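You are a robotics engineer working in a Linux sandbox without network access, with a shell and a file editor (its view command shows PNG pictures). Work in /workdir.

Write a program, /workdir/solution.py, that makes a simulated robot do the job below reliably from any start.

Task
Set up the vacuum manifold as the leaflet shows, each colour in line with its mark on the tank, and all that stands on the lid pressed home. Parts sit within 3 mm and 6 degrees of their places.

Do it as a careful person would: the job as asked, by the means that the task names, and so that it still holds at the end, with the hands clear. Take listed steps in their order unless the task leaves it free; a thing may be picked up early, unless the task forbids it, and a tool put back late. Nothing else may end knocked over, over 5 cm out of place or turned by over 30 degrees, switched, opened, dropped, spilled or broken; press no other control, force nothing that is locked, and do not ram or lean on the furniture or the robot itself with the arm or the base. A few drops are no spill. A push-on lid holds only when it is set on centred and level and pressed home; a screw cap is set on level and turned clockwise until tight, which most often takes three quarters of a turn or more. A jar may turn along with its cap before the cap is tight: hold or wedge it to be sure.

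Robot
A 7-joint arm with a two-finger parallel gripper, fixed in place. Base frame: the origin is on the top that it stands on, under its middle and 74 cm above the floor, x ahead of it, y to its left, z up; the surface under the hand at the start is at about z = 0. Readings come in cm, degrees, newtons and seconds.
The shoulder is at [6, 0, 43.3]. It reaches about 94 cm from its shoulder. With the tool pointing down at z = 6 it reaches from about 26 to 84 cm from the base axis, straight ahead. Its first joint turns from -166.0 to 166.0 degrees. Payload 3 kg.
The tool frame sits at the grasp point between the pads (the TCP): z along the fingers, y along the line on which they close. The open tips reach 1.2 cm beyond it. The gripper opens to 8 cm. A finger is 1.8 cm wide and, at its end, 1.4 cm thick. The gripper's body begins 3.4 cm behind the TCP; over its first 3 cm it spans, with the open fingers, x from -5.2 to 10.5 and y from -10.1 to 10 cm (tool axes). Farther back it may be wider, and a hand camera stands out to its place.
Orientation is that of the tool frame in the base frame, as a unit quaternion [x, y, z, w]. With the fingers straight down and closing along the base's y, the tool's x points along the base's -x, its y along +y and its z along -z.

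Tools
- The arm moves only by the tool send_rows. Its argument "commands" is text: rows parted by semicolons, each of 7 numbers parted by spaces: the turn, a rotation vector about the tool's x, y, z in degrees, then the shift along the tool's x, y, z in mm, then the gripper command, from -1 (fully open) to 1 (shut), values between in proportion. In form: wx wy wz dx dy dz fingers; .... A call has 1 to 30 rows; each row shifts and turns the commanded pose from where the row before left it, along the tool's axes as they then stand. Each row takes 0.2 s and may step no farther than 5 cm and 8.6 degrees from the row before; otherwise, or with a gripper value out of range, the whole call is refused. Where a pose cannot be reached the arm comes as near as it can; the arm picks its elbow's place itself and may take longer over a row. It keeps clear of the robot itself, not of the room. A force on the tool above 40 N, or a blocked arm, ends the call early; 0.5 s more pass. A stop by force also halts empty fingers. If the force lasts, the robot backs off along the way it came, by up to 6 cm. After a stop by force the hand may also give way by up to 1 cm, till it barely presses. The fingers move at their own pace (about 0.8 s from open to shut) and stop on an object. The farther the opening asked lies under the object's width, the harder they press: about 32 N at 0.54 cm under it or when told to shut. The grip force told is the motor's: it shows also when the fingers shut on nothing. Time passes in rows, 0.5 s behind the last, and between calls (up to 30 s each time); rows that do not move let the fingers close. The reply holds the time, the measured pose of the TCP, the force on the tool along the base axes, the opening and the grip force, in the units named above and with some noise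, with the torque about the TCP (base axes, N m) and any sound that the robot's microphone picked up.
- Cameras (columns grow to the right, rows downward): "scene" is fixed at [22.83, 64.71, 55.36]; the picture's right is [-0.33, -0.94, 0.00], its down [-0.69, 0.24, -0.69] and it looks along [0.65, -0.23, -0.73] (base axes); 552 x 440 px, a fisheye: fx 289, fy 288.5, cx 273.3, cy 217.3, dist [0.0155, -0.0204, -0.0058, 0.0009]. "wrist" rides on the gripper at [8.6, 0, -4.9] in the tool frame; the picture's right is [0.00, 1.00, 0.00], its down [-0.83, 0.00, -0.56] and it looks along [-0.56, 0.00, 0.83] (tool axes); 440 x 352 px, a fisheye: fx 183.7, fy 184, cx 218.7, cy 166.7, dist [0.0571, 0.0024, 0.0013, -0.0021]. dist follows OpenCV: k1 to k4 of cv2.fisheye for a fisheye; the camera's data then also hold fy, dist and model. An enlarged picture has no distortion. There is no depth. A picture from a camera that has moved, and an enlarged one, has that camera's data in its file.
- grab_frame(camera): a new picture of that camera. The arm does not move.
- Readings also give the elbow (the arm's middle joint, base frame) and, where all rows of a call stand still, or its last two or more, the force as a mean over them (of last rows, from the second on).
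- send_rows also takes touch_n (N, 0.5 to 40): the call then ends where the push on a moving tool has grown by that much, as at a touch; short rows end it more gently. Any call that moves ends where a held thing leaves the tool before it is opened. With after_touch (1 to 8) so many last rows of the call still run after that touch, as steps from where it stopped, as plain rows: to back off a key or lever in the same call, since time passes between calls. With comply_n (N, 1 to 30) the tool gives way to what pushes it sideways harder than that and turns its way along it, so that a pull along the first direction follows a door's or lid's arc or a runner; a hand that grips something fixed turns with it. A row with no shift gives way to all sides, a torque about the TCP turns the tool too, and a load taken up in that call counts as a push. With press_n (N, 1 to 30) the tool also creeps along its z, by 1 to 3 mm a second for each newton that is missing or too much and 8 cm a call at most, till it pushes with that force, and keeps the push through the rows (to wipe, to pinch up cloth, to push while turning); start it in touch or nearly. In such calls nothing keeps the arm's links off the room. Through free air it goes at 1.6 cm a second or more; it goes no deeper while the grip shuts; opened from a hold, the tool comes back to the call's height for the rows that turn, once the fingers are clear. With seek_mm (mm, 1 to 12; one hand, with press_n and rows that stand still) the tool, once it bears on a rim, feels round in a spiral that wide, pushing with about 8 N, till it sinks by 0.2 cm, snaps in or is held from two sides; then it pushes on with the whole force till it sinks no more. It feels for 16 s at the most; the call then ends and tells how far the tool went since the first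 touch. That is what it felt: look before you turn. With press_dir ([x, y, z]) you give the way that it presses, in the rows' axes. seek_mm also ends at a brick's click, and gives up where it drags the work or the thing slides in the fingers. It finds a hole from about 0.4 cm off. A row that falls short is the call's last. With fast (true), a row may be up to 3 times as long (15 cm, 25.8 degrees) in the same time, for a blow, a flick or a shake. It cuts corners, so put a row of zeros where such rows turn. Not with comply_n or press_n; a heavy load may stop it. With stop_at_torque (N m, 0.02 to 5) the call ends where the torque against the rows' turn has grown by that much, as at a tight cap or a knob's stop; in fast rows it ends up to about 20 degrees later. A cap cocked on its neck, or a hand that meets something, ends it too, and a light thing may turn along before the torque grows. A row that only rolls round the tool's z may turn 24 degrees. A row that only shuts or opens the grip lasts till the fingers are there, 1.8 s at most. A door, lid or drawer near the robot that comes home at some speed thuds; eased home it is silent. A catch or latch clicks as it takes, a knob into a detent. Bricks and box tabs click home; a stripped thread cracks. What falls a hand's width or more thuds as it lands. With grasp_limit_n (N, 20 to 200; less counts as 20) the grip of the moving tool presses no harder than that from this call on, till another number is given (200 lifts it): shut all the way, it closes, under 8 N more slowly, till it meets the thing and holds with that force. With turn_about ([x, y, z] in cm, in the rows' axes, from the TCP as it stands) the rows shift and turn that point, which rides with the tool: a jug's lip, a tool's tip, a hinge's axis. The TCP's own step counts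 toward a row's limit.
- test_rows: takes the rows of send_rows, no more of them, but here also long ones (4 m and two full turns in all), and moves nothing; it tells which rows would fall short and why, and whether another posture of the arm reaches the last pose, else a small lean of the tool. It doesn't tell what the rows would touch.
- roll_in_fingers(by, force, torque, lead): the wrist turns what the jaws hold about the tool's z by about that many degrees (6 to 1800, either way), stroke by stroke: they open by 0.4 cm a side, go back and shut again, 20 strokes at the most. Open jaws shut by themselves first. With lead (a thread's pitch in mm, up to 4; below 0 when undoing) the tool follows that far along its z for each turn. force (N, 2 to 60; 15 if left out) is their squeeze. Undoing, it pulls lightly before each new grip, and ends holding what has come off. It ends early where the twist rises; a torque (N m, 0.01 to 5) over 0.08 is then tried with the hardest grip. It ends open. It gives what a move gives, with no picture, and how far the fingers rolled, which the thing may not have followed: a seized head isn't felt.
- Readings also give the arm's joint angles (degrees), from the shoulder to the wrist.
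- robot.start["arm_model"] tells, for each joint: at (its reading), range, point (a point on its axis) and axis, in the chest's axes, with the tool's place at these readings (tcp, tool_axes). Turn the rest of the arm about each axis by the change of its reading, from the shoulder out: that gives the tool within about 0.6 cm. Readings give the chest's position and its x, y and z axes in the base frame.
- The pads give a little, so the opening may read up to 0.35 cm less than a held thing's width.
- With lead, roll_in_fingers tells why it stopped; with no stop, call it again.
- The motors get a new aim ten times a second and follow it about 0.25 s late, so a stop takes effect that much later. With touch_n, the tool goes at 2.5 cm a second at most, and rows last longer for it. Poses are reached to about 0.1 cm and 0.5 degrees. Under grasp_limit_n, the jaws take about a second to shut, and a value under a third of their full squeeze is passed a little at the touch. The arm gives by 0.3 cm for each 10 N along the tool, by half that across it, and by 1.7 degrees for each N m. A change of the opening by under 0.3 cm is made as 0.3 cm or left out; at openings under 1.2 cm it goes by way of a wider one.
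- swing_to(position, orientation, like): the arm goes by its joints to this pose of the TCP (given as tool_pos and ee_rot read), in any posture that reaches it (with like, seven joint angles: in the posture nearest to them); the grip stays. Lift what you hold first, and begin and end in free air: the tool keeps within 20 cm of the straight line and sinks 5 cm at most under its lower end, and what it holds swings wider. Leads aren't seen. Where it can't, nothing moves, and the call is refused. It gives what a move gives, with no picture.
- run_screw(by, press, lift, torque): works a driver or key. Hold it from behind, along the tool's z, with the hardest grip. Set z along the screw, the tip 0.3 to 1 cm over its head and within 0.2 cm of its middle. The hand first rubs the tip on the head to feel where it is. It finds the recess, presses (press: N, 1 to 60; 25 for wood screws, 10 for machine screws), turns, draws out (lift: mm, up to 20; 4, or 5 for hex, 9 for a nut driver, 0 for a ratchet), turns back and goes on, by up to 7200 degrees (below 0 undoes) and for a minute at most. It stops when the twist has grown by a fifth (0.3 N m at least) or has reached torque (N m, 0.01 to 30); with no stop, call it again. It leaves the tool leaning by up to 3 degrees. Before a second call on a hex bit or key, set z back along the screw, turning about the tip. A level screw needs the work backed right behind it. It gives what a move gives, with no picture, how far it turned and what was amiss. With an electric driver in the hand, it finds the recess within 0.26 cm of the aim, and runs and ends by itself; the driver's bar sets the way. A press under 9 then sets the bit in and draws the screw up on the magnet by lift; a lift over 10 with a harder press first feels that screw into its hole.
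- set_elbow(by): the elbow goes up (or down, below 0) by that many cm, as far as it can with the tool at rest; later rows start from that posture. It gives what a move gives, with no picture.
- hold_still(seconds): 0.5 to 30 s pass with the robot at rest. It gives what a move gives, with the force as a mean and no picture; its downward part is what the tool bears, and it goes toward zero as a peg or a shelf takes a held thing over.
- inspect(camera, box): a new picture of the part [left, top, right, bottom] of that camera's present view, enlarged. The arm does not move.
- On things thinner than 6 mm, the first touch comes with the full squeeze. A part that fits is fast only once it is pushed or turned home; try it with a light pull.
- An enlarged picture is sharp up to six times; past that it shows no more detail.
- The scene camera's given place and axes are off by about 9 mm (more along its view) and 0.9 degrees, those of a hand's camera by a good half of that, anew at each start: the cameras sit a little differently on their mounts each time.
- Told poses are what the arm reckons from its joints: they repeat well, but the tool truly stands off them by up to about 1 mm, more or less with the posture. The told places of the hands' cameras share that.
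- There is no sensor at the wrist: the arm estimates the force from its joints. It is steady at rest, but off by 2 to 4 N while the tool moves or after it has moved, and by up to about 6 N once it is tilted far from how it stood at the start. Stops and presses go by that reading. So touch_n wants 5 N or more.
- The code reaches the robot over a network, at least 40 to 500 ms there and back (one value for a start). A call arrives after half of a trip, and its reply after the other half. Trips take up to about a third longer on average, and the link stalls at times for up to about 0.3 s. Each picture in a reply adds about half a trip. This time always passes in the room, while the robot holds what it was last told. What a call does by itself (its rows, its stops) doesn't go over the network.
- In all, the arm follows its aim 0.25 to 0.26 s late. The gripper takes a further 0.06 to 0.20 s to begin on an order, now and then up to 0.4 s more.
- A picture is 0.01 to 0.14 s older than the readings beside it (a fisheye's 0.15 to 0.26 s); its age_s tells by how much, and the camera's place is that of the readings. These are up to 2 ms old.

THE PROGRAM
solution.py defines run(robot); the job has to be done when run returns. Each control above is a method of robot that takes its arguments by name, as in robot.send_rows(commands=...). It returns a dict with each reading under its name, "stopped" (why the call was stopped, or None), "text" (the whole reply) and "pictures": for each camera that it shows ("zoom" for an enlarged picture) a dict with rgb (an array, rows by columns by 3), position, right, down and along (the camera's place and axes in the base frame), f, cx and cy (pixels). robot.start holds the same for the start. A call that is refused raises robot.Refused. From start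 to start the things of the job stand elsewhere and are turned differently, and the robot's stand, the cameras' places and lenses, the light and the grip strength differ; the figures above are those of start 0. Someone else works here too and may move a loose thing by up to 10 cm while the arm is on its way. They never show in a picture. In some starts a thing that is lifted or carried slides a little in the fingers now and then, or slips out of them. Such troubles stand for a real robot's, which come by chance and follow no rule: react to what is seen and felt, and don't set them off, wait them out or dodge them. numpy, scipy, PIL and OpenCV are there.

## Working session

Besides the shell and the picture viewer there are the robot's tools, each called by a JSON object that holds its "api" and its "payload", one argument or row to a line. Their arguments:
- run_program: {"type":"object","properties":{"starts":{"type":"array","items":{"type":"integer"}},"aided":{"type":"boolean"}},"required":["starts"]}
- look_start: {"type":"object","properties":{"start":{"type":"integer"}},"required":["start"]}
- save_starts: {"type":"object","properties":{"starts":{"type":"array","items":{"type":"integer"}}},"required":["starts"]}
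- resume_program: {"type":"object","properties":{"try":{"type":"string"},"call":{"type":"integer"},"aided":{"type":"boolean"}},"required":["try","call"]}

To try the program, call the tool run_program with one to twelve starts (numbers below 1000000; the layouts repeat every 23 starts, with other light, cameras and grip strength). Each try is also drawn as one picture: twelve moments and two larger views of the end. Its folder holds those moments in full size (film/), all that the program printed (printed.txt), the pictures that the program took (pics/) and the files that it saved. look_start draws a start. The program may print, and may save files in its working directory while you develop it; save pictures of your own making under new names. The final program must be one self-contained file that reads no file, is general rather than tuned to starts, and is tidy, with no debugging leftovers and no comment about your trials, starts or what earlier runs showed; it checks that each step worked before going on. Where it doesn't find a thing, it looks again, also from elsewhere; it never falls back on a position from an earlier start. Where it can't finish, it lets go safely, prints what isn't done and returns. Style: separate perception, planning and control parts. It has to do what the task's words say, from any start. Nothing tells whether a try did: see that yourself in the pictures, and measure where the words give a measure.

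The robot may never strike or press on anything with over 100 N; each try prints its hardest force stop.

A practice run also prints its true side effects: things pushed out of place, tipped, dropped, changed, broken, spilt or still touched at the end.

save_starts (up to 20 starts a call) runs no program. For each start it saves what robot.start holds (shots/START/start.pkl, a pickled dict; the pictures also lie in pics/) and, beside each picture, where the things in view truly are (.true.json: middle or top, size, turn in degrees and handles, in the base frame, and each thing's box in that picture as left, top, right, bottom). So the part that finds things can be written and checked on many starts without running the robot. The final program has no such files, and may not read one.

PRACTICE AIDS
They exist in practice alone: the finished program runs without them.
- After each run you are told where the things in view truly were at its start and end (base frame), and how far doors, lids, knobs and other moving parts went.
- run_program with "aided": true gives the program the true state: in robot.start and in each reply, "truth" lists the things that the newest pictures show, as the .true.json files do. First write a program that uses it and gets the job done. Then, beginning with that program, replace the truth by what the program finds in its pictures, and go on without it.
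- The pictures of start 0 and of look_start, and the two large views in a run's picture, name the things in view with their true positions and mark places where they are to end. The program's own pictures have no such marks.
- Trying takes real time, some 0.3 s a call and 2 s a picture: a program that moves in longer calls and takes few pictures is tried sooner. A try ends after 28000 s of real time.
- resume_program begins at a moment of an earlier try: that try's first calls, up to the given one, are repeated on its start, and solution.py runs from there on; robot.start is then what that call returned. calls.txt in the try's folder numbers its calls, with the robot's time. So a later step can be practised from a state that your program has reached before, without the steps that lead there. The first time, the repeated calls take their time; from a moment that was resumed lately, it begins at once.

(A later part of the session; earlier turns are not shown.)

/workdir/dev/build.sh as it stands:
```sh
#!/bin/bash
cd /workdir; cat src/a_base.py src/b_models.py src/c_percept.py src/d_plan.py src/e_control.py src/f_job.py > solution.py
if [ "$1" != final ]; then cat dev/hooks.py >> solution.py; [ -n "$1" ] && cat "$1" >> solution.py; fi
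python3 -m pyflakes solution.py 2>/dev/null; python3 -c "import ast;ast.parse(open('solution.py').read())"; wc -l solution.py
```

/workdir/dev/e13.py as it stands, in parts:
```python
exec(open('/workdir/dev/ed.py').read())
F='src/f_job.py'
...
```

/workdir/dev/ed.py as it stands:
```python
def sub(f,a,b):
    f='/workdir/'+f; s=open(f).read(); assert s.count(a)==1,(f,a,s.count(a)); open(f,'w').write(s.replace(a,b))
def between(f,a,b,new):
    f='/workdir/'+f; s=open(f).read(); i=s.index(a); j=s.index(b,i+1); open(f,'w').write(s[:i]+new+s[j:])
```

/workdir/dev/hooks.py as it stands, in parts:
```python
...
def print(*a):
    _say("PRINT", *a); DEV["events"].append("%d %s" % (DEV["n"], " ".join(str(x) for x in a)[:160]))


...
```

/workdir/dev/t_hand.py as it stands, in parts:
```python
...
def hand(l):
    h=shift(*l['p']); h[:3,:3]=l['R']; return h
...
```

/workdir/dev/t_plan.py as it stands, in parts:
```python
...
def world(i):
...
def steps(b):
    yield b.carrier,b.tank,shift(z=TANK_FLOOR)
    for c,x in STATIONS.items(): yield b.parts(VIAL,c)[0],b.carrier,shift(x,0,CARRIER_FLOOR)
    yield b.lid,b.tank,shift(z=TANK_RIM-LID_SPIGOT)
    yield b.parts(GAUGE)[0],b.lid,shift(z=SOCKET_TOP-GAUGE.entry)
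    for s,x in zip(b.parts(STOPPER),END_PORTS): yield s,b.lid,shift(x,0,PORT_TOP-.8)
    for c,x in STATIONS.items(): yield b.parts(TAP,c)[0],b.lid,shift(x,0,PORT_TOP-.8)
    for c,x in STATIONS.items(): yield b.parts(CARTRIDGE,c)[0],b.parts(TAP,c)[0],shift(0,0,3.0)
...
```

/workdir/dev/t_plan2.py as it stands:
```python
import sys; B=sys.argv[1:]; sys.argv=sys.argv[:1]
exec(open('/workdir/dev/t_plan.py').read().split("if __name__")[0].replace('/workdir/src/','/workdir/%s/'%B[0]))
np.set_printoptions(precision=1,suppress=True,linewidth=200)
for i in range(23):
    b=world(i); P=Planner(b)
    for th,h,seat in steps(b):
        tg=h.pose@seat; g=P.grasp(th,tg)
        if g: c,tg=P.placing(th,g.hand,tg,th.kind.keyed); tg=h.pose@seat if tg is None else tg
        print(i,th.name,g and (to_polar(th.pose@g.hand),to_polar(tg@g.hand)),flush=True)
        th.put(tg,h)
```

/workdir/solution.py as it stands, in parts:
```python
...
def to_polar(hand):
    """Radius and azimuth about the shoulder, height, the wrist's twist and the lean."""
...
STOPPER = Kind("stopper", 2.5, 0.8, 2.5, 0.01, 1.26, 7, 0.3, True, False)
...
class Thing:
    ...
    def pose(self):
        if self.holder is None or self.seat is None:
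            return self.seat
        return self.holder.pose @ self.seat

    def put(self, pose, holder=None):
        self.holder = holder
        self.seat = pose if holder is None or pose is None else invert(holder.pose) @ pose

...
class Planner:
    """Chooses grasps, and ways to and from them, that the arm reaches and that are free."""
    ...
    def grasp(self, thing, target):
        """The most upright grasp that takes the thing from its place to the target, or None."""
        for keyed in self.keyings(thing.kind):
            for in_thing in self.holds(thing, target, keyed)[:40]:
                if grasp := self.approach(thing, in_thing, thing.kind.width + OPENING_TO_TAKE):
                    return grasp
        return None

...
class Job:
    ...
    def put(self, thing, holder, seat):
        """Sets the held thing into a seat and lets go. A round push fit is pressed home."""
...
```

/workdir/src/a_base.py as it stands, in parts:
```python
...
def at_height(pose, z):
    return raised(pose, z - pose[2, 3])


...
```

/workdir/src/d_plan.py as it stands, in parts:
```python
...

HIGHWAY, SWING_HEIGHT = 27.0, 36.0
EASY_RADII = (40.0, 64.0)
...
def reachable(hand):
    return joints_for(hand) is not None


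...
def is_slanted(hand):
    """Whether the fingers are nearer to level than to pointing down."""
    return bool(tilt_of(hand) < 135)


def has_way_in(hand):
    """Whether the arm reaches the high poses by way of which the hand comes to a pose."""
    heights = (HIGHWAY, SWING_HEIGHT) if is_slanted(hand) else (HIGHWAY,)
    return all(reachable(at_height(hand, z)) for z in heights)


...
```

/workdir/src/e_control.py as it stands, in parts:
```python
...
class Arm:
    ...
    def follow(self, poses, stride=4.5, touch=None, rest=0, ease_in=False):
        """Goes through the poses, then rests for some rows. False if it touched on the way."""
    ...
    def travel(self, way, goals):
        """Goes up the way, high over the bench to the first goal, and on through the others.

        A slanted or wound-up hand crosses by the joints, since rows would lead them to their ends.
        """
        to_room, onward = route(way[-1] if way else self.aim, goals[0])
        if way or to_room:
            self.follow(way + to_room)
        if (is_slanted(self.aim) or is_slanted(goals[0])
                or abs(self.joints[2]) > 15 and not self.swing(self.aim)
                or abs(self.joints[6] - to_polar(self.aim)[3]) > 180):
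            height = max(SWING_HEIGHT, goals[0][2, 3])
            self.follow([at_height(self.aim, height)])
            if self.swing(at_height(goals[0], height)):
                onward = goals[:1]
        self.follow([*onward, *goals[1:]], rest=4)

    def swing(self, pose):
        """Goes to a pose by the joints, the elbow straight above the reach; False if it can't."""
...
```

```bash
cd /workdir; export OMP_NUM_THREADS=1; time python3 dev/t_plan2.py src 2>&1 | tail -30 | cut -c1-200
```

```text
21 blue vial (array([72.5, 53. ,  6.2, 34. ,  0. ]), array([ 44. ,  41.1,   7.4, -40.9,   0. ]))
21 lid (array([ 21.8,  20.1,   3.5, -44.9, -16. ]), array([ 50.8,  40.5,  11.5,   3.5, -16. ]))
21 gauge (array([ 35.1,  79.3,   3.9, -63.7,   0. ]), array([  50.8,   40.5,   13.9, -116.5,    0. ]))
21 stopper (array([44. , 64.5,  3.5, -3.5,  0. ]), array([60.8, 39.9, 12.4,  2.9,  0. ]))
21 stopper (array([ 40.4,  69.2,   3.5, -28.8,   0. ]), array([40.9, 41.4, 12.4,  4.4,  0. ]))
21 red tap (array([75.7, 56.5,  4.7, 37.5,  0. ]), array([57.6, 40.1, 13.6,  3.1,  0. ]))
21 yellow tap (array([68.1, 61.6,  4.7, 42.6,  0. ]), array([54.4, 40.3, 13.6,  3.3,  0. ]))
21 green tap (array([79.8, 54.3,  4.7, 35.3,  8. ]), array([47.2, 40.8, 13.6,  3.8,  8. ]))
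21 blue tap (array([71.8, 58.9,  4.7, 39.9,  0. ]), array([44. , 41.1, 13.6,  4.1,  0. ]))
21 red cartridge (array([29.7, 75.8,  6.5, 37.8, -4. ]), array([57.6, 40.1, 18.4,  3.1, -4. ]))
21 yellow cartridge (array([36.6, 63.2,  6.5, 40.2,  0. ]), array([54.4, 40.3, 18.4,  3.3,  0. ]))
21 green cartridge (array([33. , 68.8,  6.5, 45.8,  0. ]), array([47.2, 40.8, 18.4,  3.8,  0. ]))
21 blue cartridge (array([40.6, 58.7,  6.5, 35.7,  0. ]), array([44. , 41.1, 18.4,  4.1,  0. ]))
22 carrier (array([ 77.1, -48.4,   6.2,   4.6,   0. ]), array([ 49.5, -45.7,   7.4, -12.7,   0. ]))
22 red vial (array([ 75.5, -37. ,   6.2, -22. ,   0. ]), array([ 56.2, -44.2,   7.4,  48.8,   0. ]))
22 yellow vial (array([ 84.9, -34.5,   6.7,  -4.5,  24. ]), array([  53.1,  -44.9,    7.9, -191.9,   24. ]))
22 green vial (array([ 70.9, -38.6,   6.2, -23.6,   0. ]), array([ 46. , -46.7,   7.4,  31.3,   0. ]))
22 blue vial (array([ 80.2, -35.7,   6.4, -20.7,   8. ]), array([ 42.9, -47.7,   7.6, -14.7,   8. ]))
22 lid (array([  22.2,  -66.7,    3.4, -204.7,    8. ]), array([  49.5,  -45.7,   11.4, -192.7,    8. ]))
22 gauge (array([ 29.1,  -0.4,   3.9, 101.6,   0. ]), array([ 49.5, -45.7,  13.9,  47.3,   0. ]))
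22 stopper (array([ 40.2, -13.3,   3.5, -16.3,   0. ]), array([ 59.3, -43.6,  12.4, -10.6,   0. ]))
22 stopper (array([ 35.9,  -9.5,   3.5, -42.5,   0. ]), array([ 39.8, -48.9,  12.4, -15.9,   0. ]))
22 red tap (array([ 78.4, -31.9,   4.7, -16.9,   4. ]), array([ 56.2, -44.2,  13.6, -11.2,   4. ]))
22 yellow tap (array([  68.9,  -34.4,    4.7, -199.4,    0. ]), array([  53.1,  -44.9,   13.6, -191.9,    0. ]))
22 green tap (array([ 83.2, -30.9,   4.8, -15.9,  20. ]), array([ 46. , -46.7,  13.8, -13.7,  20. ]))
22 blue tap (array([ 73.7, -33.1,   4.7, -18.1,   0. ]), array([ 42.9, -47.7,  13.6, -14.7,   0. ]))
22 red cartridge (array([ 24.5,  -7.7,   6.5,  34.3, -12. ]), array([ 56.2, -44.2,  18.4, -11.2, -12. ]))
22 yellow cartridge (array([ 33.3, -17.5,   6.5,  24.5,   0. ]), array([ 53.1, -44.9,  18.4, -11.9,   0. ]))
22 green cartridge (array([ 28.8, -13.3,   6.5,  28.7,  -4. ]), array([ 46. , -46.7,  18.4, -13.7,  -4. ]))
22 blue cartridge (array([ 37.9, -20.6,   6.5,  21.4,   0. ]), array([ 42.9, -47.7,  18.4, -14.7,   0. ]))
real	8m34.632s
user	8m34.347s
sys	0m0.111s
```

```bash
cd /workdir; cat dev/t_plan2.py; cat dev/t_sl.py; cat src/a_base.py | sed -n 1,170p
```

```text
import sys; B=sys.argv[1:]; sys.argv=sys.argv[:1]
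exec(open('/workdir/dev/t_plan.py').read().split("if __name__")[0].replace('/workdir/src/','/workdir/%s/'%B[0]))
np.set_printoptions(precision=1,suppress=True,linewidth=200)
for i in range(23):
    b=world(i); P=Planner(b)
    for th,h,seat in steps(b):
        tg=h.pose@seat; g=P.grasp(th,tg)
        if g: c,tg=P.placing(th,g.hand,tg,th.kind.keyed); tg=h.pose@seat if tg is None else tg
        print(i,th.name,g and (to_polar(th.pose@g.hand),to_polar(tg@g.hand)),flush=True)
        th.put(tg,h)
exec(open('/workdir/solution.py').read())
np.set_printoptions(precision=1, suppress=True, linewidth=200)
for tank in (shift(19.04,53.62,0,-96.7), shift(42.11,-33.15,0,133.9), shift(54,-7,0,178), shift(50,26,0,-140), shift(24,-50,0,120)):
    b=Bench(); b.tank.put(tank); b.lid.put(tank@shift(z=8),b.tank); p=Planner(b)
    for x in (-6.8,6.8):
      for lean in (70,80,90):
        tap=make_part(TAP,'blue'); c,t=p.placing(tap,hand_pose([0,0,3.4],0,lean),b.lid.pose@shift(x,0,1.9),False)
        if c<np.inf:
            h=t@hand_pose([0,0,3.4],0,lean); print(x,lean,round(c,1),to_polar(h),joints_for(h),joints_for(at_height(h,36)),len(views_for(h)))
        else: print(x,lean,None)
"""Sets up the vacuum manifold as its leaflet shows.

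The carrier goes into the tank, the vials into the carrier and the lid onto the tank; then
the gauge, the stoppers, the taps and the cartridges are pressed home on the lid.

Lengths are in cm. A pose is a 4 x 4 matrix. The frame of the tank, the carrier and the lid
has x towards the blue end and y away from the side that bears the tank's colour marks.
"""
import contextlib
import heapq
import itertools
from collections import namedtuple

import cv2
import numpy as np
from scipy.spatial.transform import Rotation


class Trouble(Exception):
    """A step did not work; it may be tried again."""


class Dropped(Trouble):
    """The fingers no longer hold what they held."""


class Lost(Trouble):
    """A thing is not where it was last seen."""

    def __init__(self, thing):
        super().__init__(f"the {thing.name} is not where it was")
        self.thing = thing


class Stuck(Exception):
    """The job cannot be carried on."""


# ======================================================================================
# Geometry
# ======================================================================================

SHOULDER = np.array([6.0, 0.0])


def shift(x=0.0, y=0.0, z=0.0, yaw=0.0):
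    """An upright pose; yaw is in degrees."""
    c, s = np.cos(np.radians(yaw)), np.sin(np.radians(yaw))
    return np.array([[c, -s, 0, x], [s, c, 0, y], [0, 0, 1, z], [0, 0, 0, 1.0]])


def nudge(step):
    """The pose made of a shift and a rotation vector in degrees."""
    pose = shift(*step[:3])
    pose[:3, :3] = cv2.Rodrigues(np.radians(np.asarray(step[3:6], float)))[0]
    return pose


def step_between(start, end):
    """The shift and the rotation vector that lead from one pose to another, in its axes."""
    between = invert(start) @ end
    turn = Rotation.from_matrix(between[:3, :3]).as_rotvec(degrees=True)
    return np.r_[between[:3, 3], turn]


def invert(pose):
    return np.linalg.inv(pose)


def apply(pose, points):
    return np.asarray(points, float) @ pose[:3, :3].T + pose[:3, 3]


def raised(pose, by):
    return shift(z=by) @ pose


def at_height(pose, z):
    return raised(pose, z - pose[2, 3])


def wrapped(angle, middle=0.0):
    return (angle - middle + 180) % 360 - 180 + middle


def yaw_of(pose):
    return np.degrees(np.arctan2(pose[1, 0], pose[0, 0]))


def tilt_of(pose):
    return np.degrees(np.arccos(np.clip(pose[2, 2], -1, 1)))


def hand_pose(point, heading, lean=0.0):
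    """The tool at a point, its camera facing the heading, its fingers leaning that way."""
    return shift(*point, heading) @ nudge([0, 0, 0, 0, 180 - lean, 0])


def heading_of(hand):
    return np.degrees(np.arctan2(-hand[0, 1], hand[1, 1]))


def to_polar(hand):
    """Radius and azimuth about the shoulder, height, the wrist's twist and the lean."""
    x, y = hand[:2, 3] - SHOULDER
    azimuth, heading = np.degrees(np.arctan2(y, x)), heading_of(hand)
    fingers = (shift(yaw=-heading) @ hand)[:3, 2]
    return np.array([np.hypot(x, y), azimuth, hand[2, 3], wrapped(azimuth - heading, -45),
                     np.degrees(np.arctan2(fingers[0], -fingers[2]))])


def from_polar(radius, azimuth, z, twist=0.0, lean=0.0):
    x, y = SHOULDER + radius * shift(yaw=azimuth)[:2, 0]
    return hand_pose([x, y, z], azimuth - twist, lean)


class Block:
    """A box or a post that the hand must keep off. Unless it is clear it blocks the view."""

    def __init__(self, pose, half, rounding=0.0, clear=False):
        self.pose, self.half = pose, np.asarray(half, float)
        self.rounding, self.clear = rounding, clear

    @classmethod
    def box(cls, x, y, half_x, half_y, bottom, top, rounding=0.0):
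        return cls(shift(x, y, (bottom + top) / 2), [half_x, half_y, (top - bottom) / 2], rounding)

    @classmethod
    def post(cls, x, y, radius, bottom, top):
        return cls.box(x, y, radius, radius, bottom, top, radius)

    def placed(self, pose):
        return Block(pose @ self.pose, self.half, self.rounding, self.clear)

    def corners(self):
        return apply(self.pose, np.array(list(itertools.product((-1, 1), repeat=3))) * self.half)

    def skin(self, spacing):
        """Points on the block's faces."""
        lines = [np.linspace(-h, h, int(np.ceil(2 * h / spacing)) + 1) for h in self.half]
        grid = np.stack(np.meshgrid(*lines), -1).reshape(-1, 3)
        grid = grid[np.isclose(np.abs(grid), self.half).any(1)]
        if self.rounding:
            reach = np.linalg.norm(grid[:, :2], axis=1, keepdims=True)
            grid[:, :2] *= self.rounding / np.maximum(reach, self.rounding)
        return apply(self.pose, grid)

    def distance(self, points):
        """How far each point lies outside the block."""
        local = self.pose[:3, :3].T @ (points - self.pose[:3, 3]).T
        x, y, z = np.maximum(np.abs(local) - self.half[:, None]
                             + [[self.rounding], [self.rounding], [0]], 0)
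        return np.sqrt(np.maximum(np.sqrt(x * x + y * y) - self.rounding, 0) ** 2 + z * z)

    def hides(self, points, eye):
        """Which points the block hides from an eye; those on its own faces stay visible."""
        local, half = invert(self.pose), self.half - 0.1
        points = apply(local, points)
        ray = apply(local, eye) - points + 1e-9
        first, second = (-half - points) / ray, (half - points) / ray
        enter, leave = np.minimum(first, second).max(1), np.maximum(first, second).min(1)
        if self.rounding:
            square = (ray[:, :2] ** 2).sum(1)
            middle = -(points[:, :2] * ray[:, :2]).sum(1) / square
            chord = middle ** 2 + (half[0] ** 2 - (points[:, :2] ** 2).sum(1)) / square
            chord = np.sqrt(np.maximum(chord, 0))
            enter, leave = np.maximum(enter, middle - chord), np.minimum(leave, middle + chord)
        return np.maximum(enter, 0) < np.minimum(leave, 1)
```

```bash
cd /workdir; export OMP_NUM_THREADS=1
cat > dev/t_plan3.py <<'E'
import sys; sys.argv=sys.argv[:1]
exec(open('/workdir/dev/t_plan.py').read().split("if __name__")[0])
np.set_printoptions(precision=1,suppress=True,linewidth=200)
for i in range(23):
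    b=world(i); P=Planner(b)
    for th,h,seat in steps(b):
        tg=h.pose@seat
        if th.kind is STOPPER:
            g=P.grasp(th,tg)
            print(i,th.name,g and to_polar(th.pose@g.hand),end=' | ',flush=True)
        th.put(tg,h)
    print()
E
(time python3 dev/t_plan3.py > /tmp/p3.txt 2>&1 &) ; for h in 27 30 33 36; do sed "s/exec(open('\/workdir\/solution.py').read())/exec(open('\/workdir\/solution.py').read()); SWING_HEIGHT=$h/" dev/t_sl.py > /tmp/sl.py; echo "h=$h none: $(python3 /tmp/sl.py | grep -c None) of 30"; done; sleep 30; cat /tmp/p3.txt | cut -c1-140
```

```text
h=27 none: 29 of 30
h=30 none: 29 of 30
h=33 none: 29 of 30
h=36 none: 29 of 30
0 stopper [ 35.6   6.4   3.5 -53.6   0. ] | 0 stopper [ 30.7   5.1   3.5 -84.9   0. ] | 
1 stopper [ 47.9 -34.1   3.5 -23.1   0. ] | 1 stopper [ 43.3 -31.6   3.5 -50.6   0. ] | 
2 stopper [ 36.4   3.1   3.5 -24.9   0. ] | 2 stopper [ 31.8   6.2   3.5 -51.8   0. ] | 
3 stopper [37.6 15.8  3.5 -8.2  0. ] | 3 stopper [ 33.7  20.9   3.5 -33.1   0. ] | 
4 stopper [ 39.   53.9   3.5 -41.1   0. ] | 4 stopper [ 34.1  54.4   3.5 -70.6   0. ] | 
5 stopper [ 43.4  55.6   3.5 -35.4   0. ] | 5 stopper [ 38.5  56.8   3.5 -64.2   0. ] | 
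6 stopper [ 35.2   8.8   3.5 -48.2   0. ] | 6 stopper [ 30.3   8.3   3.5 -78.7   0. ] | 
7 stopper [ 36.5   4.8   3.5 -49.2   0. ] | 7 stopper [ 31.5   4.2   3.5 -79.8   0. ] | 
8 stopper [ 37.4 -55.9   3.5 -49.9   0. ] | 8 stopper [ 32.5 -56.6   3.5 -80.6   0. ] | 
9 stopper [ 41.3  14.5   3.5 -11.5   0. ] | 9 stopper [ 37.2  18.7   3.5 -37.3   0. ] | 
10 stopper [ 39.2  56.1   3.5 -28.9   0. ] | 10 stopper [ 34.4  58.4   3.5 -56.6   0. ] | 
11 stopper [ 39.9  12.4   3.5 -14.6   0. ] | 11 stopper [ 35.7  16.5   3.5 -40.5   0. ] | 
12 stopper [ 37.7 -50.1   3.5 -49.1   0. ] | 12 stopper [ 32.7 -50.7   3.5 -79.7   0. ] | 
```

```bash
cd /workdir; export OMP_NUM_THREADS=1; diff src_old9/d_plan.py src/d_plan.py; diff src_old9/e_control.py src/e_control.py; cat src_old9/*.py > /tmp/old9.py; sed "s#/workdir/solution.py#/tmp/old9.py#" dev/t_sl.py > /tmp/sl.py; python3 /tmp/sl.py | cut -c1-200; tail -12 /tmp/p3.txt | cut -c1-140
```

```text
163a164,169
> def has_way_in(hand):
>     """Whether the arm reaches the high poses by way of which the hand comes to a pose."""
>     heights = (HIGHWAY, SWING_HEIGHT) if is_slanted(hand) else (HIGHWAY,)
>     return all(reachable(at_height(hand, z)) for z in heights)
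> 
> 
167c173,174
<     return [at_height(hand @ shift(0, aside, back), HIGHWAY) for aside, back in steps]
---
>     views = [at_height(hand @ shift(0, aside, back), HIGHWAY) for aside, back in steps]
>     return views[:1] + [view for view in views[1:] if has_way_in(view)]
246c253
<             if reachable(at_height(hand, HIGHWAY)):
---
>             if has_way_in(hand):
321c328
<             if cost < np.inf and reachable(at_height(spot @ hand, HIGHWAY)):
---
>             if cost < np.inf and has_way_in(spot @ hand):
337,338c344
<                 free = awkwardness(end, 0, skin, others) < np.inf
<                 if free and reachable(at_height(end, HIGHWAY)):
---
>                 if awkwardness(end, 0, skin, others) < np.inf and has_way_in(end):
357,358c363,364
<                 if all(awkwardness(hand, 0, skin, others) < 15
<                        and reachable(at_height(hand, HIGHWAY)) for hand in hands):
---
>                 if all(awkwardness(hand, 0, skin, others) < 15 and has_way_in(hand)
>                        for hand in hands):
79c79
<         A slanted hand crosses by the joints, since rows would lead them to their ends.
---
>         A slanted or wound-up hand crosses by the joints, since rows would lead them to their ends.
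84,85c84,86
<         slanted = is_slanted(self.aim) or is_slanted(goals[0])
<         if slanted or abs(self.joints[2]) > 15 and not self.swing(self.aim):
---
>         if (is_slanted(self.aim) or is_slanted(goals[0])
>                 or abs(self.joints[2]) > 15 and not self.swing(self.aim)
>                 or abs(self.joints[6] - to_polar(self.aim)[3]) > 180):
133c134
<         """Presses ever harder, then eases off; True once so many snaps have been counted."""
---
>         """Presses ever harder until so many snaps have been counted, then eases off."""
139d139
<         return self.snaps >= snaps
-6.8 70 None
-6.8 80 None
-6.8 90 None
6.8 70 None
6.8 80 31.6 [48.4 75.4 13.3 52.1 80. ] [  96.9   38.8   -0.   134.8 -105.1   78.3 -187. ] None 9
6.8 90 None
-6.8 70 8.1 [  55.8  -43.    13.3 -206.9   70. ] [ -34.5   81.8    0.    37.5  -22.4  127.7 -201. ] None 9
-6.8 80 None
-6.8 90 None
6.8 70 12.4 [ 42.2 -42.   13.3 124.1  70. ] [ -25.1   45.1    0.   110.2  -36.2   89.7 -196. ] None 9
6.8 80 13.8 [ 42.2 -42.   13.3 109.1  80. ] [ -20.    47.6    0.   112.4  -48.    93.3 -196. ] None 9
6.8 90 23.6 [ 42.2 -42.   13.3  94.1  90. ] [ -15.5   50.1    0.   116.2  -60.3   96.9 -193. ] None 9
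-6.8 70 None
-6.8 80 None
-6.8 90 None
6.8 70 14.9 [41.8 -9.3 13.3 52.7 70. ] [  12.8   30.3    0.   146.  -103.8   69.1 -184. ] None 9
6.8 80 14.2 [41.8 -9.3 13.3 97.7 80. ] [  15.    44.4    0.   120.   -56.7   88.4 -194. ] None 9
6.8 90 23.9 [41.8 -9.3 13.3 82.7 90. ] [  19.    47.3    0.   123.8  -69.3   93.2 -189. ] None 9
-6.8 70 None
-6.8 80 None
-6.8 90 None
6.8 70 15.2 [44.4 29.1 13.3 49.1 70. ] [  48.9   31.1    0.   143.8 -108.9   68.2 -186. ] None 9
6.8 80 15.7 [44.4 29.1 13.3 64.1 80. ] [  54.3   38.9    0.   134.4  -89.5   80.  -187. ] None 9
6.8 90 24.2 [44.4 29.1 13.3 79.1 90. ] [  56.3   48.     0.   121.9  -73.9   92.8 -190. ] None 9
-6.8 70 None
-6.8 80 None
-6.8 90 None
6.8 70 12.5 [ 46.5 -71.7  13.3 -41.7  70. ] [ -88.9   31.2    0.   143.2  119.6   67.2 -176. ] [ -85.5  -11.3    0.   155.1  107.    53.8 -144. ] 9
6.8 80 15.8 [ 46.5 -71.7  13.3  63.3  80. ] [ -47.8   39.8    0.   132.   -91.2   79.7 -189. ] None 9
6.8 90 24.3 [ 46.5 -71.7  13.3  78.3  90. ] [ -45.5   48.9    0.   119.4  -75.8   92.9 -192. ] None 9
5 stopper [ 43.4  55.6   3.5 -35.4   0. ] | 5 stopper [ 38.5  56.8   3.5 -64.2   0. ] | 
6 stopper [ 35.2   8.8   3.5 -48.2   0. ] | 6 stopper [ 30.3   8.3   3.5 -78.7   0. ] | 
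7 stopper [ 36.5   4.8   3.5 -49.2   0. ] | 7 stopper [ 31.5   4.2   3.5 -79.8   0. ] | 
8 stopper [ 37.4 -55.9   3.5 -49.9   0. ] | 8 stopper [ 32.5 -56.6   3.5 -80.6   0. ] | 
9 stopper [ 41.3  14.5   3.5 -11.5   0. ] | 9 stopper [ 37.2  18.7   3.5 -37.3   0. ] | 
10 stopper [ 39.2  56.1   3.5 -28.9   0. ] | 10 stopper [ 34.4  58.4   3.5 -56.6   0. ] | 
11 stopper [ 39.9  12.4   3.5 -14.6   0. ] | 11 stopper [ 35.7  16.5   3.5 -40.5   0. ] | 
12 stopper [ 37.7 -50.1   3.5 -49.1   0. ] | 12 stopper [ 32.7 -50.7   3.5 -79.7   0. ] | 
13 stopper [ 39.8  49.9   3.5 -30.1   0. ] | 13 stopper [ 35.   52.    3.5 -58.    0. ] | 
14 stopper [ 38.5 -33.5   3.5 -27.5   0. ] | 14 stopper [ 33.8 -31.    3.5 -55.    0. ] | 
15 stopper [ 45.8 100.6   3.5 -50.4   0. ] | 15 stopper [ 40.8  99.9   3.5 -81.1   0. ] | 
16 stopper [ 42.5 -20.6   3.5  -8.6   0. ] | 16 stopper [ 38.6 -16.2   3.5 -34.2   0. ] | 
```

```bash
cd /workdir; export OMP_NUM_THREADS=1; for h in 27 29 31 33 36; do sed "s/exec(open('\/workdir\/solution.py').read())/exec(open('\/workdir\/solution.py').read()); SWING_HEIGHT=$h/" dev/t_sl.py > /tmp/sl.py; echo "h=$h none: $(python3 /tmp/sl.py | grep -cE '0 None$') of 30"; done; grep -c None /tmp/p3.txt; wc -l /tmp/p3.txt; grep -n "JOINT_RANGES =" -A3 src/b_models.py
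```

```text
h=27 none: 16 of 30
h=29 none: 20 of 30
h=31 none: 25 of 30
h=33 none: 28 of 30
h=36 none: 29 of 30
0
23 /tmp/p3.txt
39:JOINT_RANGES = np.array([[-160, 160], [-96, 96], [-160, 160], [36, 172.5], [-120, 120],
40-                         [-30, 175], [-204, 114]])
41-STAND_PLATE = Block.box(-2.6, 4.3, 17.4, 17.4, 6.7, 10.0)
42-STAND = [STAND_PLATE, Block.post(0, 0, 11.0, 0, 6.7), Block.post(*SHOULDER, 8.5, 10.0, 50.0)]
```

```bash
cd /workdir; export OMP_NUM_THREADS=1; python3 - <<'E'
exec(open('/workdir/dev/ed.py').read())
sub('src/d_plan.py','''    """Whether the arm reaches the high poses by way of which the hand comes to a pose."""
    heights = (HIGHWAY, SWING_HEIGHT) if is_slanted(hand) else (HIGHWAY,)
    return all(reachable(at_height(hand, z)) for z in heights)
''','''    """Whether the arm reaches the pose on the highway over this one."""
    return reachable(at_height(hand, HIGHWAY))


def aloft(hand):
    """A pose above the highway that the arm reaches, to swing from or to; else the pose itself."""
    poses = [at_height(hand, z) for z in SWING_HEIGHTS if z > hand[2, 3]]
    return next(filter(reachable, poses), hand)
''')
sub('src/d_plan.py','HIGHWAY, SWING_HEIGHT = 27.0, 36.0','HIGHWAY, SWING_HEIGHTS = 27.0, (36.0, 33.0, 30.0)')
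sub('src/d_plan.py','[view for view in views[1:] if has_way_in(view)]','list(filter(reachable, views[1:]))')
sub('src/e_control.py','''            height = max(SWING_HEIGHT, goals[0][2, 3])
            self.follow([at_height(self.aim, height)])
            if self.swing(at_height(goals[0], height)):
''','''            self.follow([aloft(self.aim)])
            if self.swing(aloft(goals[0])):
''')
E
grep -n "SWING_HEIGHT" src/*.py; cat dev/x_lie.py; cat dev/hooks.py; ls runs | tail -8; cat runs/041*/*/printed.txt 2>/dev/null | head -30
```

```text
src/d_plan.py:5:HIGHWAY, SWING_HEIGHTS = 27.0, (36.0, 33.0, 30.0)
src/d_plan.py:171:    poses = [at_height(hand, z) for z in SWING_HEIGHTS if z > hand[2, 3]]


_rng = np.random.default_rng(int(time.time() * 1000) % 100000)
SLIP = dict(armed=None, mode=None)
KINDS_TO_DROP = ["tap", "tap", "tap", "cartridge"]; N_DROPS = 3; CAP = 210

@wrap(Job, "put")
def _(old, self, thing, holder, seat):
    if not SLIP["armed"]: 
        if thing.toppled: event("  PUT toppled", thing.name, "into", holder.name, "lean %.0f" % (180 - tilt_of(thing.seat)))
        return old(self, thing, holder, seat)
    SLIP["armed"] = None; arm = self.arm
    o = (self.origin[0].pose @ self.origin[1])[:3, 3]; t = (holder.pose @ seat)[:3, 3]
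    for _ in range(300):
        p = o + np.r_[_rng.normal(size=2) * 2.0, 0] + (t - o) * _rng.uniform(0, .6) * (_rng.random() < .6)
        hand = shift(*(p - arm.aim[:3, 3])[:2]) @ at_height(arm.aim, thing.kind.grip + _rng.uniform(7, 12))
        if abs(apply(invert(self.bench.tank.pose), p)[1]) > 8 and reachable(hand) and clearance(apply(hand, hand_skin(3, thing.blocks(thing.seat))), self.bench.blocks()) > 1: break
    d = np.r_[(t - o)[:2] / np.linalg.norm((t - o)[:2]), 0] @ shift(yaw=_rng.uniform(-70, 70))[:3, :3] * _rng.uniform(.3, 1.5)
    hand = at_height(hand, max(hand[2, 3], _rng.uniform(12, 24))); first = shift(*-2 * d) @ hand
    self.pilot.go_to(at_height(first, HIGHWAY), first)
    g = arm.gripped; arm.set_fingers(thing.kind.width + 0.6); arm.follow([shift(*2 * d + [0, 0, 1]) @ hand], stride=np.linalg.norm(d) * 1.1, rest=8); arm.follow([raised(arm.aim, 4)], rest=5); arm.open_to(0); arm.gripped = g
    event("SLIP", thing.name, "at", hand[:3, 3]); SLIP["cap"] = DEV["n"] + CAP; arm._check_grip()

@wrap(Pilot, "go_to")
def _(old, self, *goals):
    if SLIP.get("cap") and DEV["n"] > SLIP["cap"]:
        SLIP["cap"] = None; raise Stuck("call cap")
    return old(self, *goals)

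@wrap(Planner, "relay")
def _(old, self, part, target):
    g, end = old(self, part, target); hand = invert(part.resting_frame()) @ part.pose @ g.hand
    event("  RELAY", part.name, "phi %.0f lean %.0f op %.1f" % (wrapped(2 * heading_of(hand)) / 2, to_polar(part.pose @ g.hand)[4], g.opening), "to", end[:2, 3])
    return g, end

def where(thing):
    T = DEV["truth"]; T = T["things"] if isinstance(T, dict) else T
    return [(t["centre"], t["tilt"], t["yaw"]) for t in T if thing.name in t["name"]]

@wrap(Lookout, "find_fallen")
def _(old, self, thing):
    n = DEV["n"]; before = apply(thing.pose, CENTRES[thing.kind.name])
    old(self, thing); t = true_of(thing); c = apply(thing.pose, CENTRES[thing.kind.name])
    event("  FOUND", thing.name, c, "went", (c - before)[:2], "tilt %.0f" % tilt_of(thing.pose), "calls", DEV["n"] - n, "err", t and (np.array(t["centre"]) - c, t["tilt"]))

def _slip_run(self):
    self.lookout.survey()
    steps = leaflet_steps(self.bench); drops = []
    for name in _rng.permutation(KINDS_TO_DROP)[:N_DROPS]:
        c = [s.thing for s in steps if s.thing.kind.name == name and s.thing not in drops]; drops.append(c[_rng.integers(len(c))])
    needed = drops + [s.holder for s in steps if s.thing in drops] + [self.bench.carrier, self.bench.lid]
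    for thing, holder, seat in steps:
        if thing not in needed or holder.kind and holder.root() is not self.bench.tank: continue
        SLIP["armed"] = tried = thing in drops
        try:
            self.carry_out(thing, holder, seat); SLIP["cap"] = None
            if tried: event("RECOVERED", thing.name)
        except Exception as e:
            SLIP["cap"] = None
            if not isinstance(e, (Stuck, Trouble)): DEV['events'].append(traceback.format_exc()[-500:])
            event("GAVE UP", thing.name, e, where(thing)); SLIP["armed"] = None
            self.arm.knocks = 0; self.snaps_due = self.arm.snaps
            try: self.withdraw()
            except (Stuck, Trouble) as e: event("withdraw", e)
            if not thing.small: break
            if thing.holder is None and thing.pose[2, 3] > 4: thing.put(None); self.bench.things.remove(thing)
    self.withdraw()
Job.run = _slip_run


# ---------------------------------------------------------------- DEV HOOKS
import pickle, time, traceback, builtins, sys
np.set_printoptions(precision=2, suppress=True, linewidth=220)
DEV = dict(log=[], n=0, truth=None, job=None, t0=time.process_time(), w0=time.time(), txt=[], F=None, events=[])


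def _say(*a):
    DEV["txt"].append("[%d %.0f] " % (DEV["n"], DEV.get("t", 0)) + " ".join(str(x) for x in a))


def print(*a):
    _say("PRINT", *a); DEV["events"].append("%d %s" % (DEV["n"], " ".join(str(x) for x in a)[:160]))


def event(*a):
    _say("EVENT", *a); DEV["events"].append("%d %s" % (DEV["n"], " ".join(str(x) for x in a)[:160]))


class Spy:
    def __init__(s, robot):
        s.r = robot; s.start = robot.start; s.Refused = robot.Refused

    def __getattr__(s, name):
        f = getattr(s.r, name)

        def call(**kw):
            r = f(**kw); DEV["n"] += 1; DEV["t"] = r.get("time_s", DEV.get("t", 0)); DEV["F"] = r.get("wrist_force", DEV["F"])
            if r.get("truth"): DEV["truth"] = r["truth"]
            extra = [l for l in r["text"].split("\n") if l and l.split(":")[0] not in (
                "time_s", "tool_pos", "ee_rot", "wrist_force", "torque", "opening", "finger_force", "joint angles", "elbow",
                "chest position", "chest axes", "stops so far")]
            if name == "send_rows":
                extra = [l.split("; the commanded")[0][:200] for l in extra if not (l.startswith("ran") or "mean" in l or l.startswith("joints allow"))]
                extra = [l.replace("the force on the tool changed by as much as was asked", "TOUCH") for l in extra]
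                if extra or "press_n" in kw: _say("      ~", kw.get("press_n", ""), extra, r["tool_pos"], "F", r["wrist_force"], "op", r["opening"])
                for l in extra:
                    if "limit" in l or "pop" in l or "thud" in l or "left" in l or "reach" in l or "blocked" in l: event(l[:70], r["joint angles"])
            elif name == "swing_to": _say("SWING", DEV.get("J"), r["joint angles"], np.array(r["tool_pos"]) - kw["position"], r["stopped"])
            if "joint angles" in r: DEV["J"] = r["joint angles"]
            if name != "send_rows" and "heard" in r["text"]: event(name, [l for l in extra if "heard" in l])
            return r
        return call


def wrap(cls, name):
    old = getattr(cls, name)
    def deco(f):
        setattr(cls, name, lambda self, *a, **k: f(old, self, *a, **k))
    return deco


def keep(tag, pictures, eye, outline, pose0, pose, blocks, sup, name="", **more):
    p = pictures[-1]
    pack = lambda bl: [(b.pose, b.half, b.rounding, b.clear) for b in bl]
    DEV["log"].append(dict(tag="%d %s" % (DEV["n"], tag), pic=p.data, mount=eye.mount, outline=outline.rows, tubes=outline.tubes, pose0=pose0, pose=pose,
                           blocks=pack(blocks + p.riders), nriders=len(p.riders), hand=eye.arm.pose, sup=sup, truth=DEV["truth"], name=name, **more))


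@wrap(Eye, "fit")
def _(old, self, pictures, outline, pose, blocks, spread, reach, pivot=None):
    new, f = old(self, pictures, outline, pose, blocks, spread, reach, pivot)
    if "dist" not in pictures[-1].data and sys._getframe(2).f_code.co_name != "<genexpr>":
        who = sys._getframe(2); th = who.f_locals.get("thing") or who.f_locals.get("part"); tag = "%s %s" % (who.f_code.co_name, th.name if th else "")
        _say("   fit", tag, "sup %.2f n %d" % (f.support, f.count), f.values)
        keep(tag, pictures, self, outline, pose, new, blocks, f.support, th.name if th else "", spread=spread, reach=reach, pivot=pivot)
    return new, f


@wrap(Eye, "sweep")
def _(old, self, picture, outline, poses, blocks, reach):
    new = old(self, picture, outline, poses, blocks, reach)
    who = sys._getframe(2); th = who.f_locals.get("thing")
    if who.f_code.co_name == "see_held":
        keep("sweep " + th.name, [picture], self, outline, th.pose, new, blocks, 0, th.name)
    return new


@wrap(Eye, "calibrate")
def _(old, self, pictures, tank):
    ok = old(self, pictures, tank)
    _say("calibrate", ok, step_between(np.eye(4), self.mount), tank.pose[:3, 3], yaw_of(tank.pose))
    if not ok: event("calibration failed")
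    return ok


@wrap(Planner, "grasp")
def _(old, self, thing, *a, **k):
    g = old(self, thing, *a, **k)
    if g: _say("GRASP", thing.name, to_polar(thing.pose @ g.hand), "ways", len(g.way_in), len(g.way_out))
    return g


CENTRES = dict(carrier=(0, 0, 3.2), vial=(0, 0, 2.9), lid=(0, 0, 1.9), gauge=(0, 0, 1.85), stopper=(0, 0, 1.25), tap=(0, -.3, 1.9), cartridge=(0, 0, 3.3))


def true_of(thing, far=3):
    T = DEV["truth"]
    if not T: return None
    T = T["things"] if isinstance(T, dict) else T
    me = apply(thing.pose, CENTRES[thing.kind.name])
    c = [t for t in T if thing.name in t["name"] and np.linalg.norm(me - t["centre"]) < far]
    return min(c, key=lambda t: np.linalg.norm(me - t["centre"])) if c else None


def report(thing, tag):
    t = true_of(thing)
    if t:
        d = (np.array(t["centre"]) - apply(thing.pose, CENTRES[thing.kind.name])) @ DEV["job"].arm.pose[:3, :3]
        dy = wrapped(t["yaw"] - yaw_of(thing.pose))
        bad = np.abs(d).max() > 0.25 or abs(t["tilt"] - tilt_of(thing.pose)) > 2 or (thing.kind.keyed and abs(dy) > 2.5)
        (event if bad else _say)("   TRUE", tag, thing.name, d, "yaw %.1f tilt %s/%.1f" % (dy, t["tilt"], tilt_of(thing.pose)))


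@wrap(Lookout, "locate_held")
def _(old, self, thing, *a):
    seat = thing.seat.copy()
    r = old(self, thing, *a)
    new = thing.seat; thing.seat = seat; report(thing, "held"); thing.seat = new
    if not np.allclose(new, seat):
        report(thing, "held-after"); d = step_between(seat, new)
        if np.abs(d[:3]).max() > .2 or thing.kind not in (LID, CARRIER): event("slid", thing.name, d)
    return r


@wrap(Lookout, "see_held")
def _(old, self, thing, seat, *a, **k):
    r = old(self, thing, seat, *a, **k)
    _say("   SEE", sys._getframe(2).f_code.co_name, thing.name, "step", step_between(np.eye(4), r @ invert(seat)), "foot", (r - seat)[:3, 3])
    return r


@wrap(Lookout, "stands_right")
def _(old, self, thing, *a):
    r = old(self, thing, *a); report(thing, "seated")
    if not r: event("not right", thing.name, DEV["txt"][-2 if DEV["truth"] else -1].split("sup")[-1])
    return r


@wrap(Lookout, "read_turn")
def _(old, self, thing):
    old(self, thing); _say("TURN", thing.name, "%.1f" % yaw_of(thing.seat)); report(thing, "turn")


@wrap(Job, "lower")
def _(old, self, thing, home):
    kind = thing.kind; _say("   lower", kind.name, "home", home[:3, 3]); n = DEV["n"]
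    r = old(self, thing, home)
    _say("   LOWERED", kind.name, r, (self.arm.pose - home)[:3, 3], DEV["F"])
    if DEV["n"] - n > 2: event("sought", kind.name, r, (self.arm.pose - home)[:3, 3])
    return r


for _n in ("twist",):
    @wrap(Job, _n)
    def _(old, self, thing, *a, _n=_n):
        event(_n, thing.name, *["%.1f" % x for x in a]); return old(self, thing, *a)


@wrap(Job, "press_on")
def _(old, self, thing):
    n = self.arm.snaps; old(self, thing)
    (_say if self.arm.snaps > n and thing.kind in POINTERS else event)("press_on", thing.name, self.arm.snaps - n)


@wrap(Job, "__init__")
def _(old, self, robot):
    old(self, robot); DEV["job"] = self


_run = run


def run(robot):
    try:
        _run(Spy(robot))
    except Exception:
        _say(traceback.format_exc()); DEV["events"].append(traceback.format_exc()[-600:])
    for t in DEV["job"].bench.things:
        if t.holder is None and t.pose is not None: _say("END", t.name, t.pose[:3, 3], "%.1f" % yaw_of(t.pose))
    pickle.dump(DEV["log"], open("log.pkl", "wb"))
    _say("cpu %.0f wall %.0f snaps %d" % (time.process_time() - DEV["t0"], time.time() - DEV["w0"], DEV["job"].arm.snaps))
    open("log.txt", "w").write("\n".join(DEV["txt"]) + "\n"); open("events.txt", "w").write("\n".join(DEV["events"]) + "\n")
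    builtins.print("snaps", DEV["job"].arm.snaps, "events", len(DEV["events"]))
038_start311
039_start303
039_start310
040_start303
041_start303
042_start303
043_start15
043_start19
```

```bash
cd /workdir; dev/build.sh final; awk 'length>100' solution.py | wc -l
```

```text
2039 solution.py
0
```

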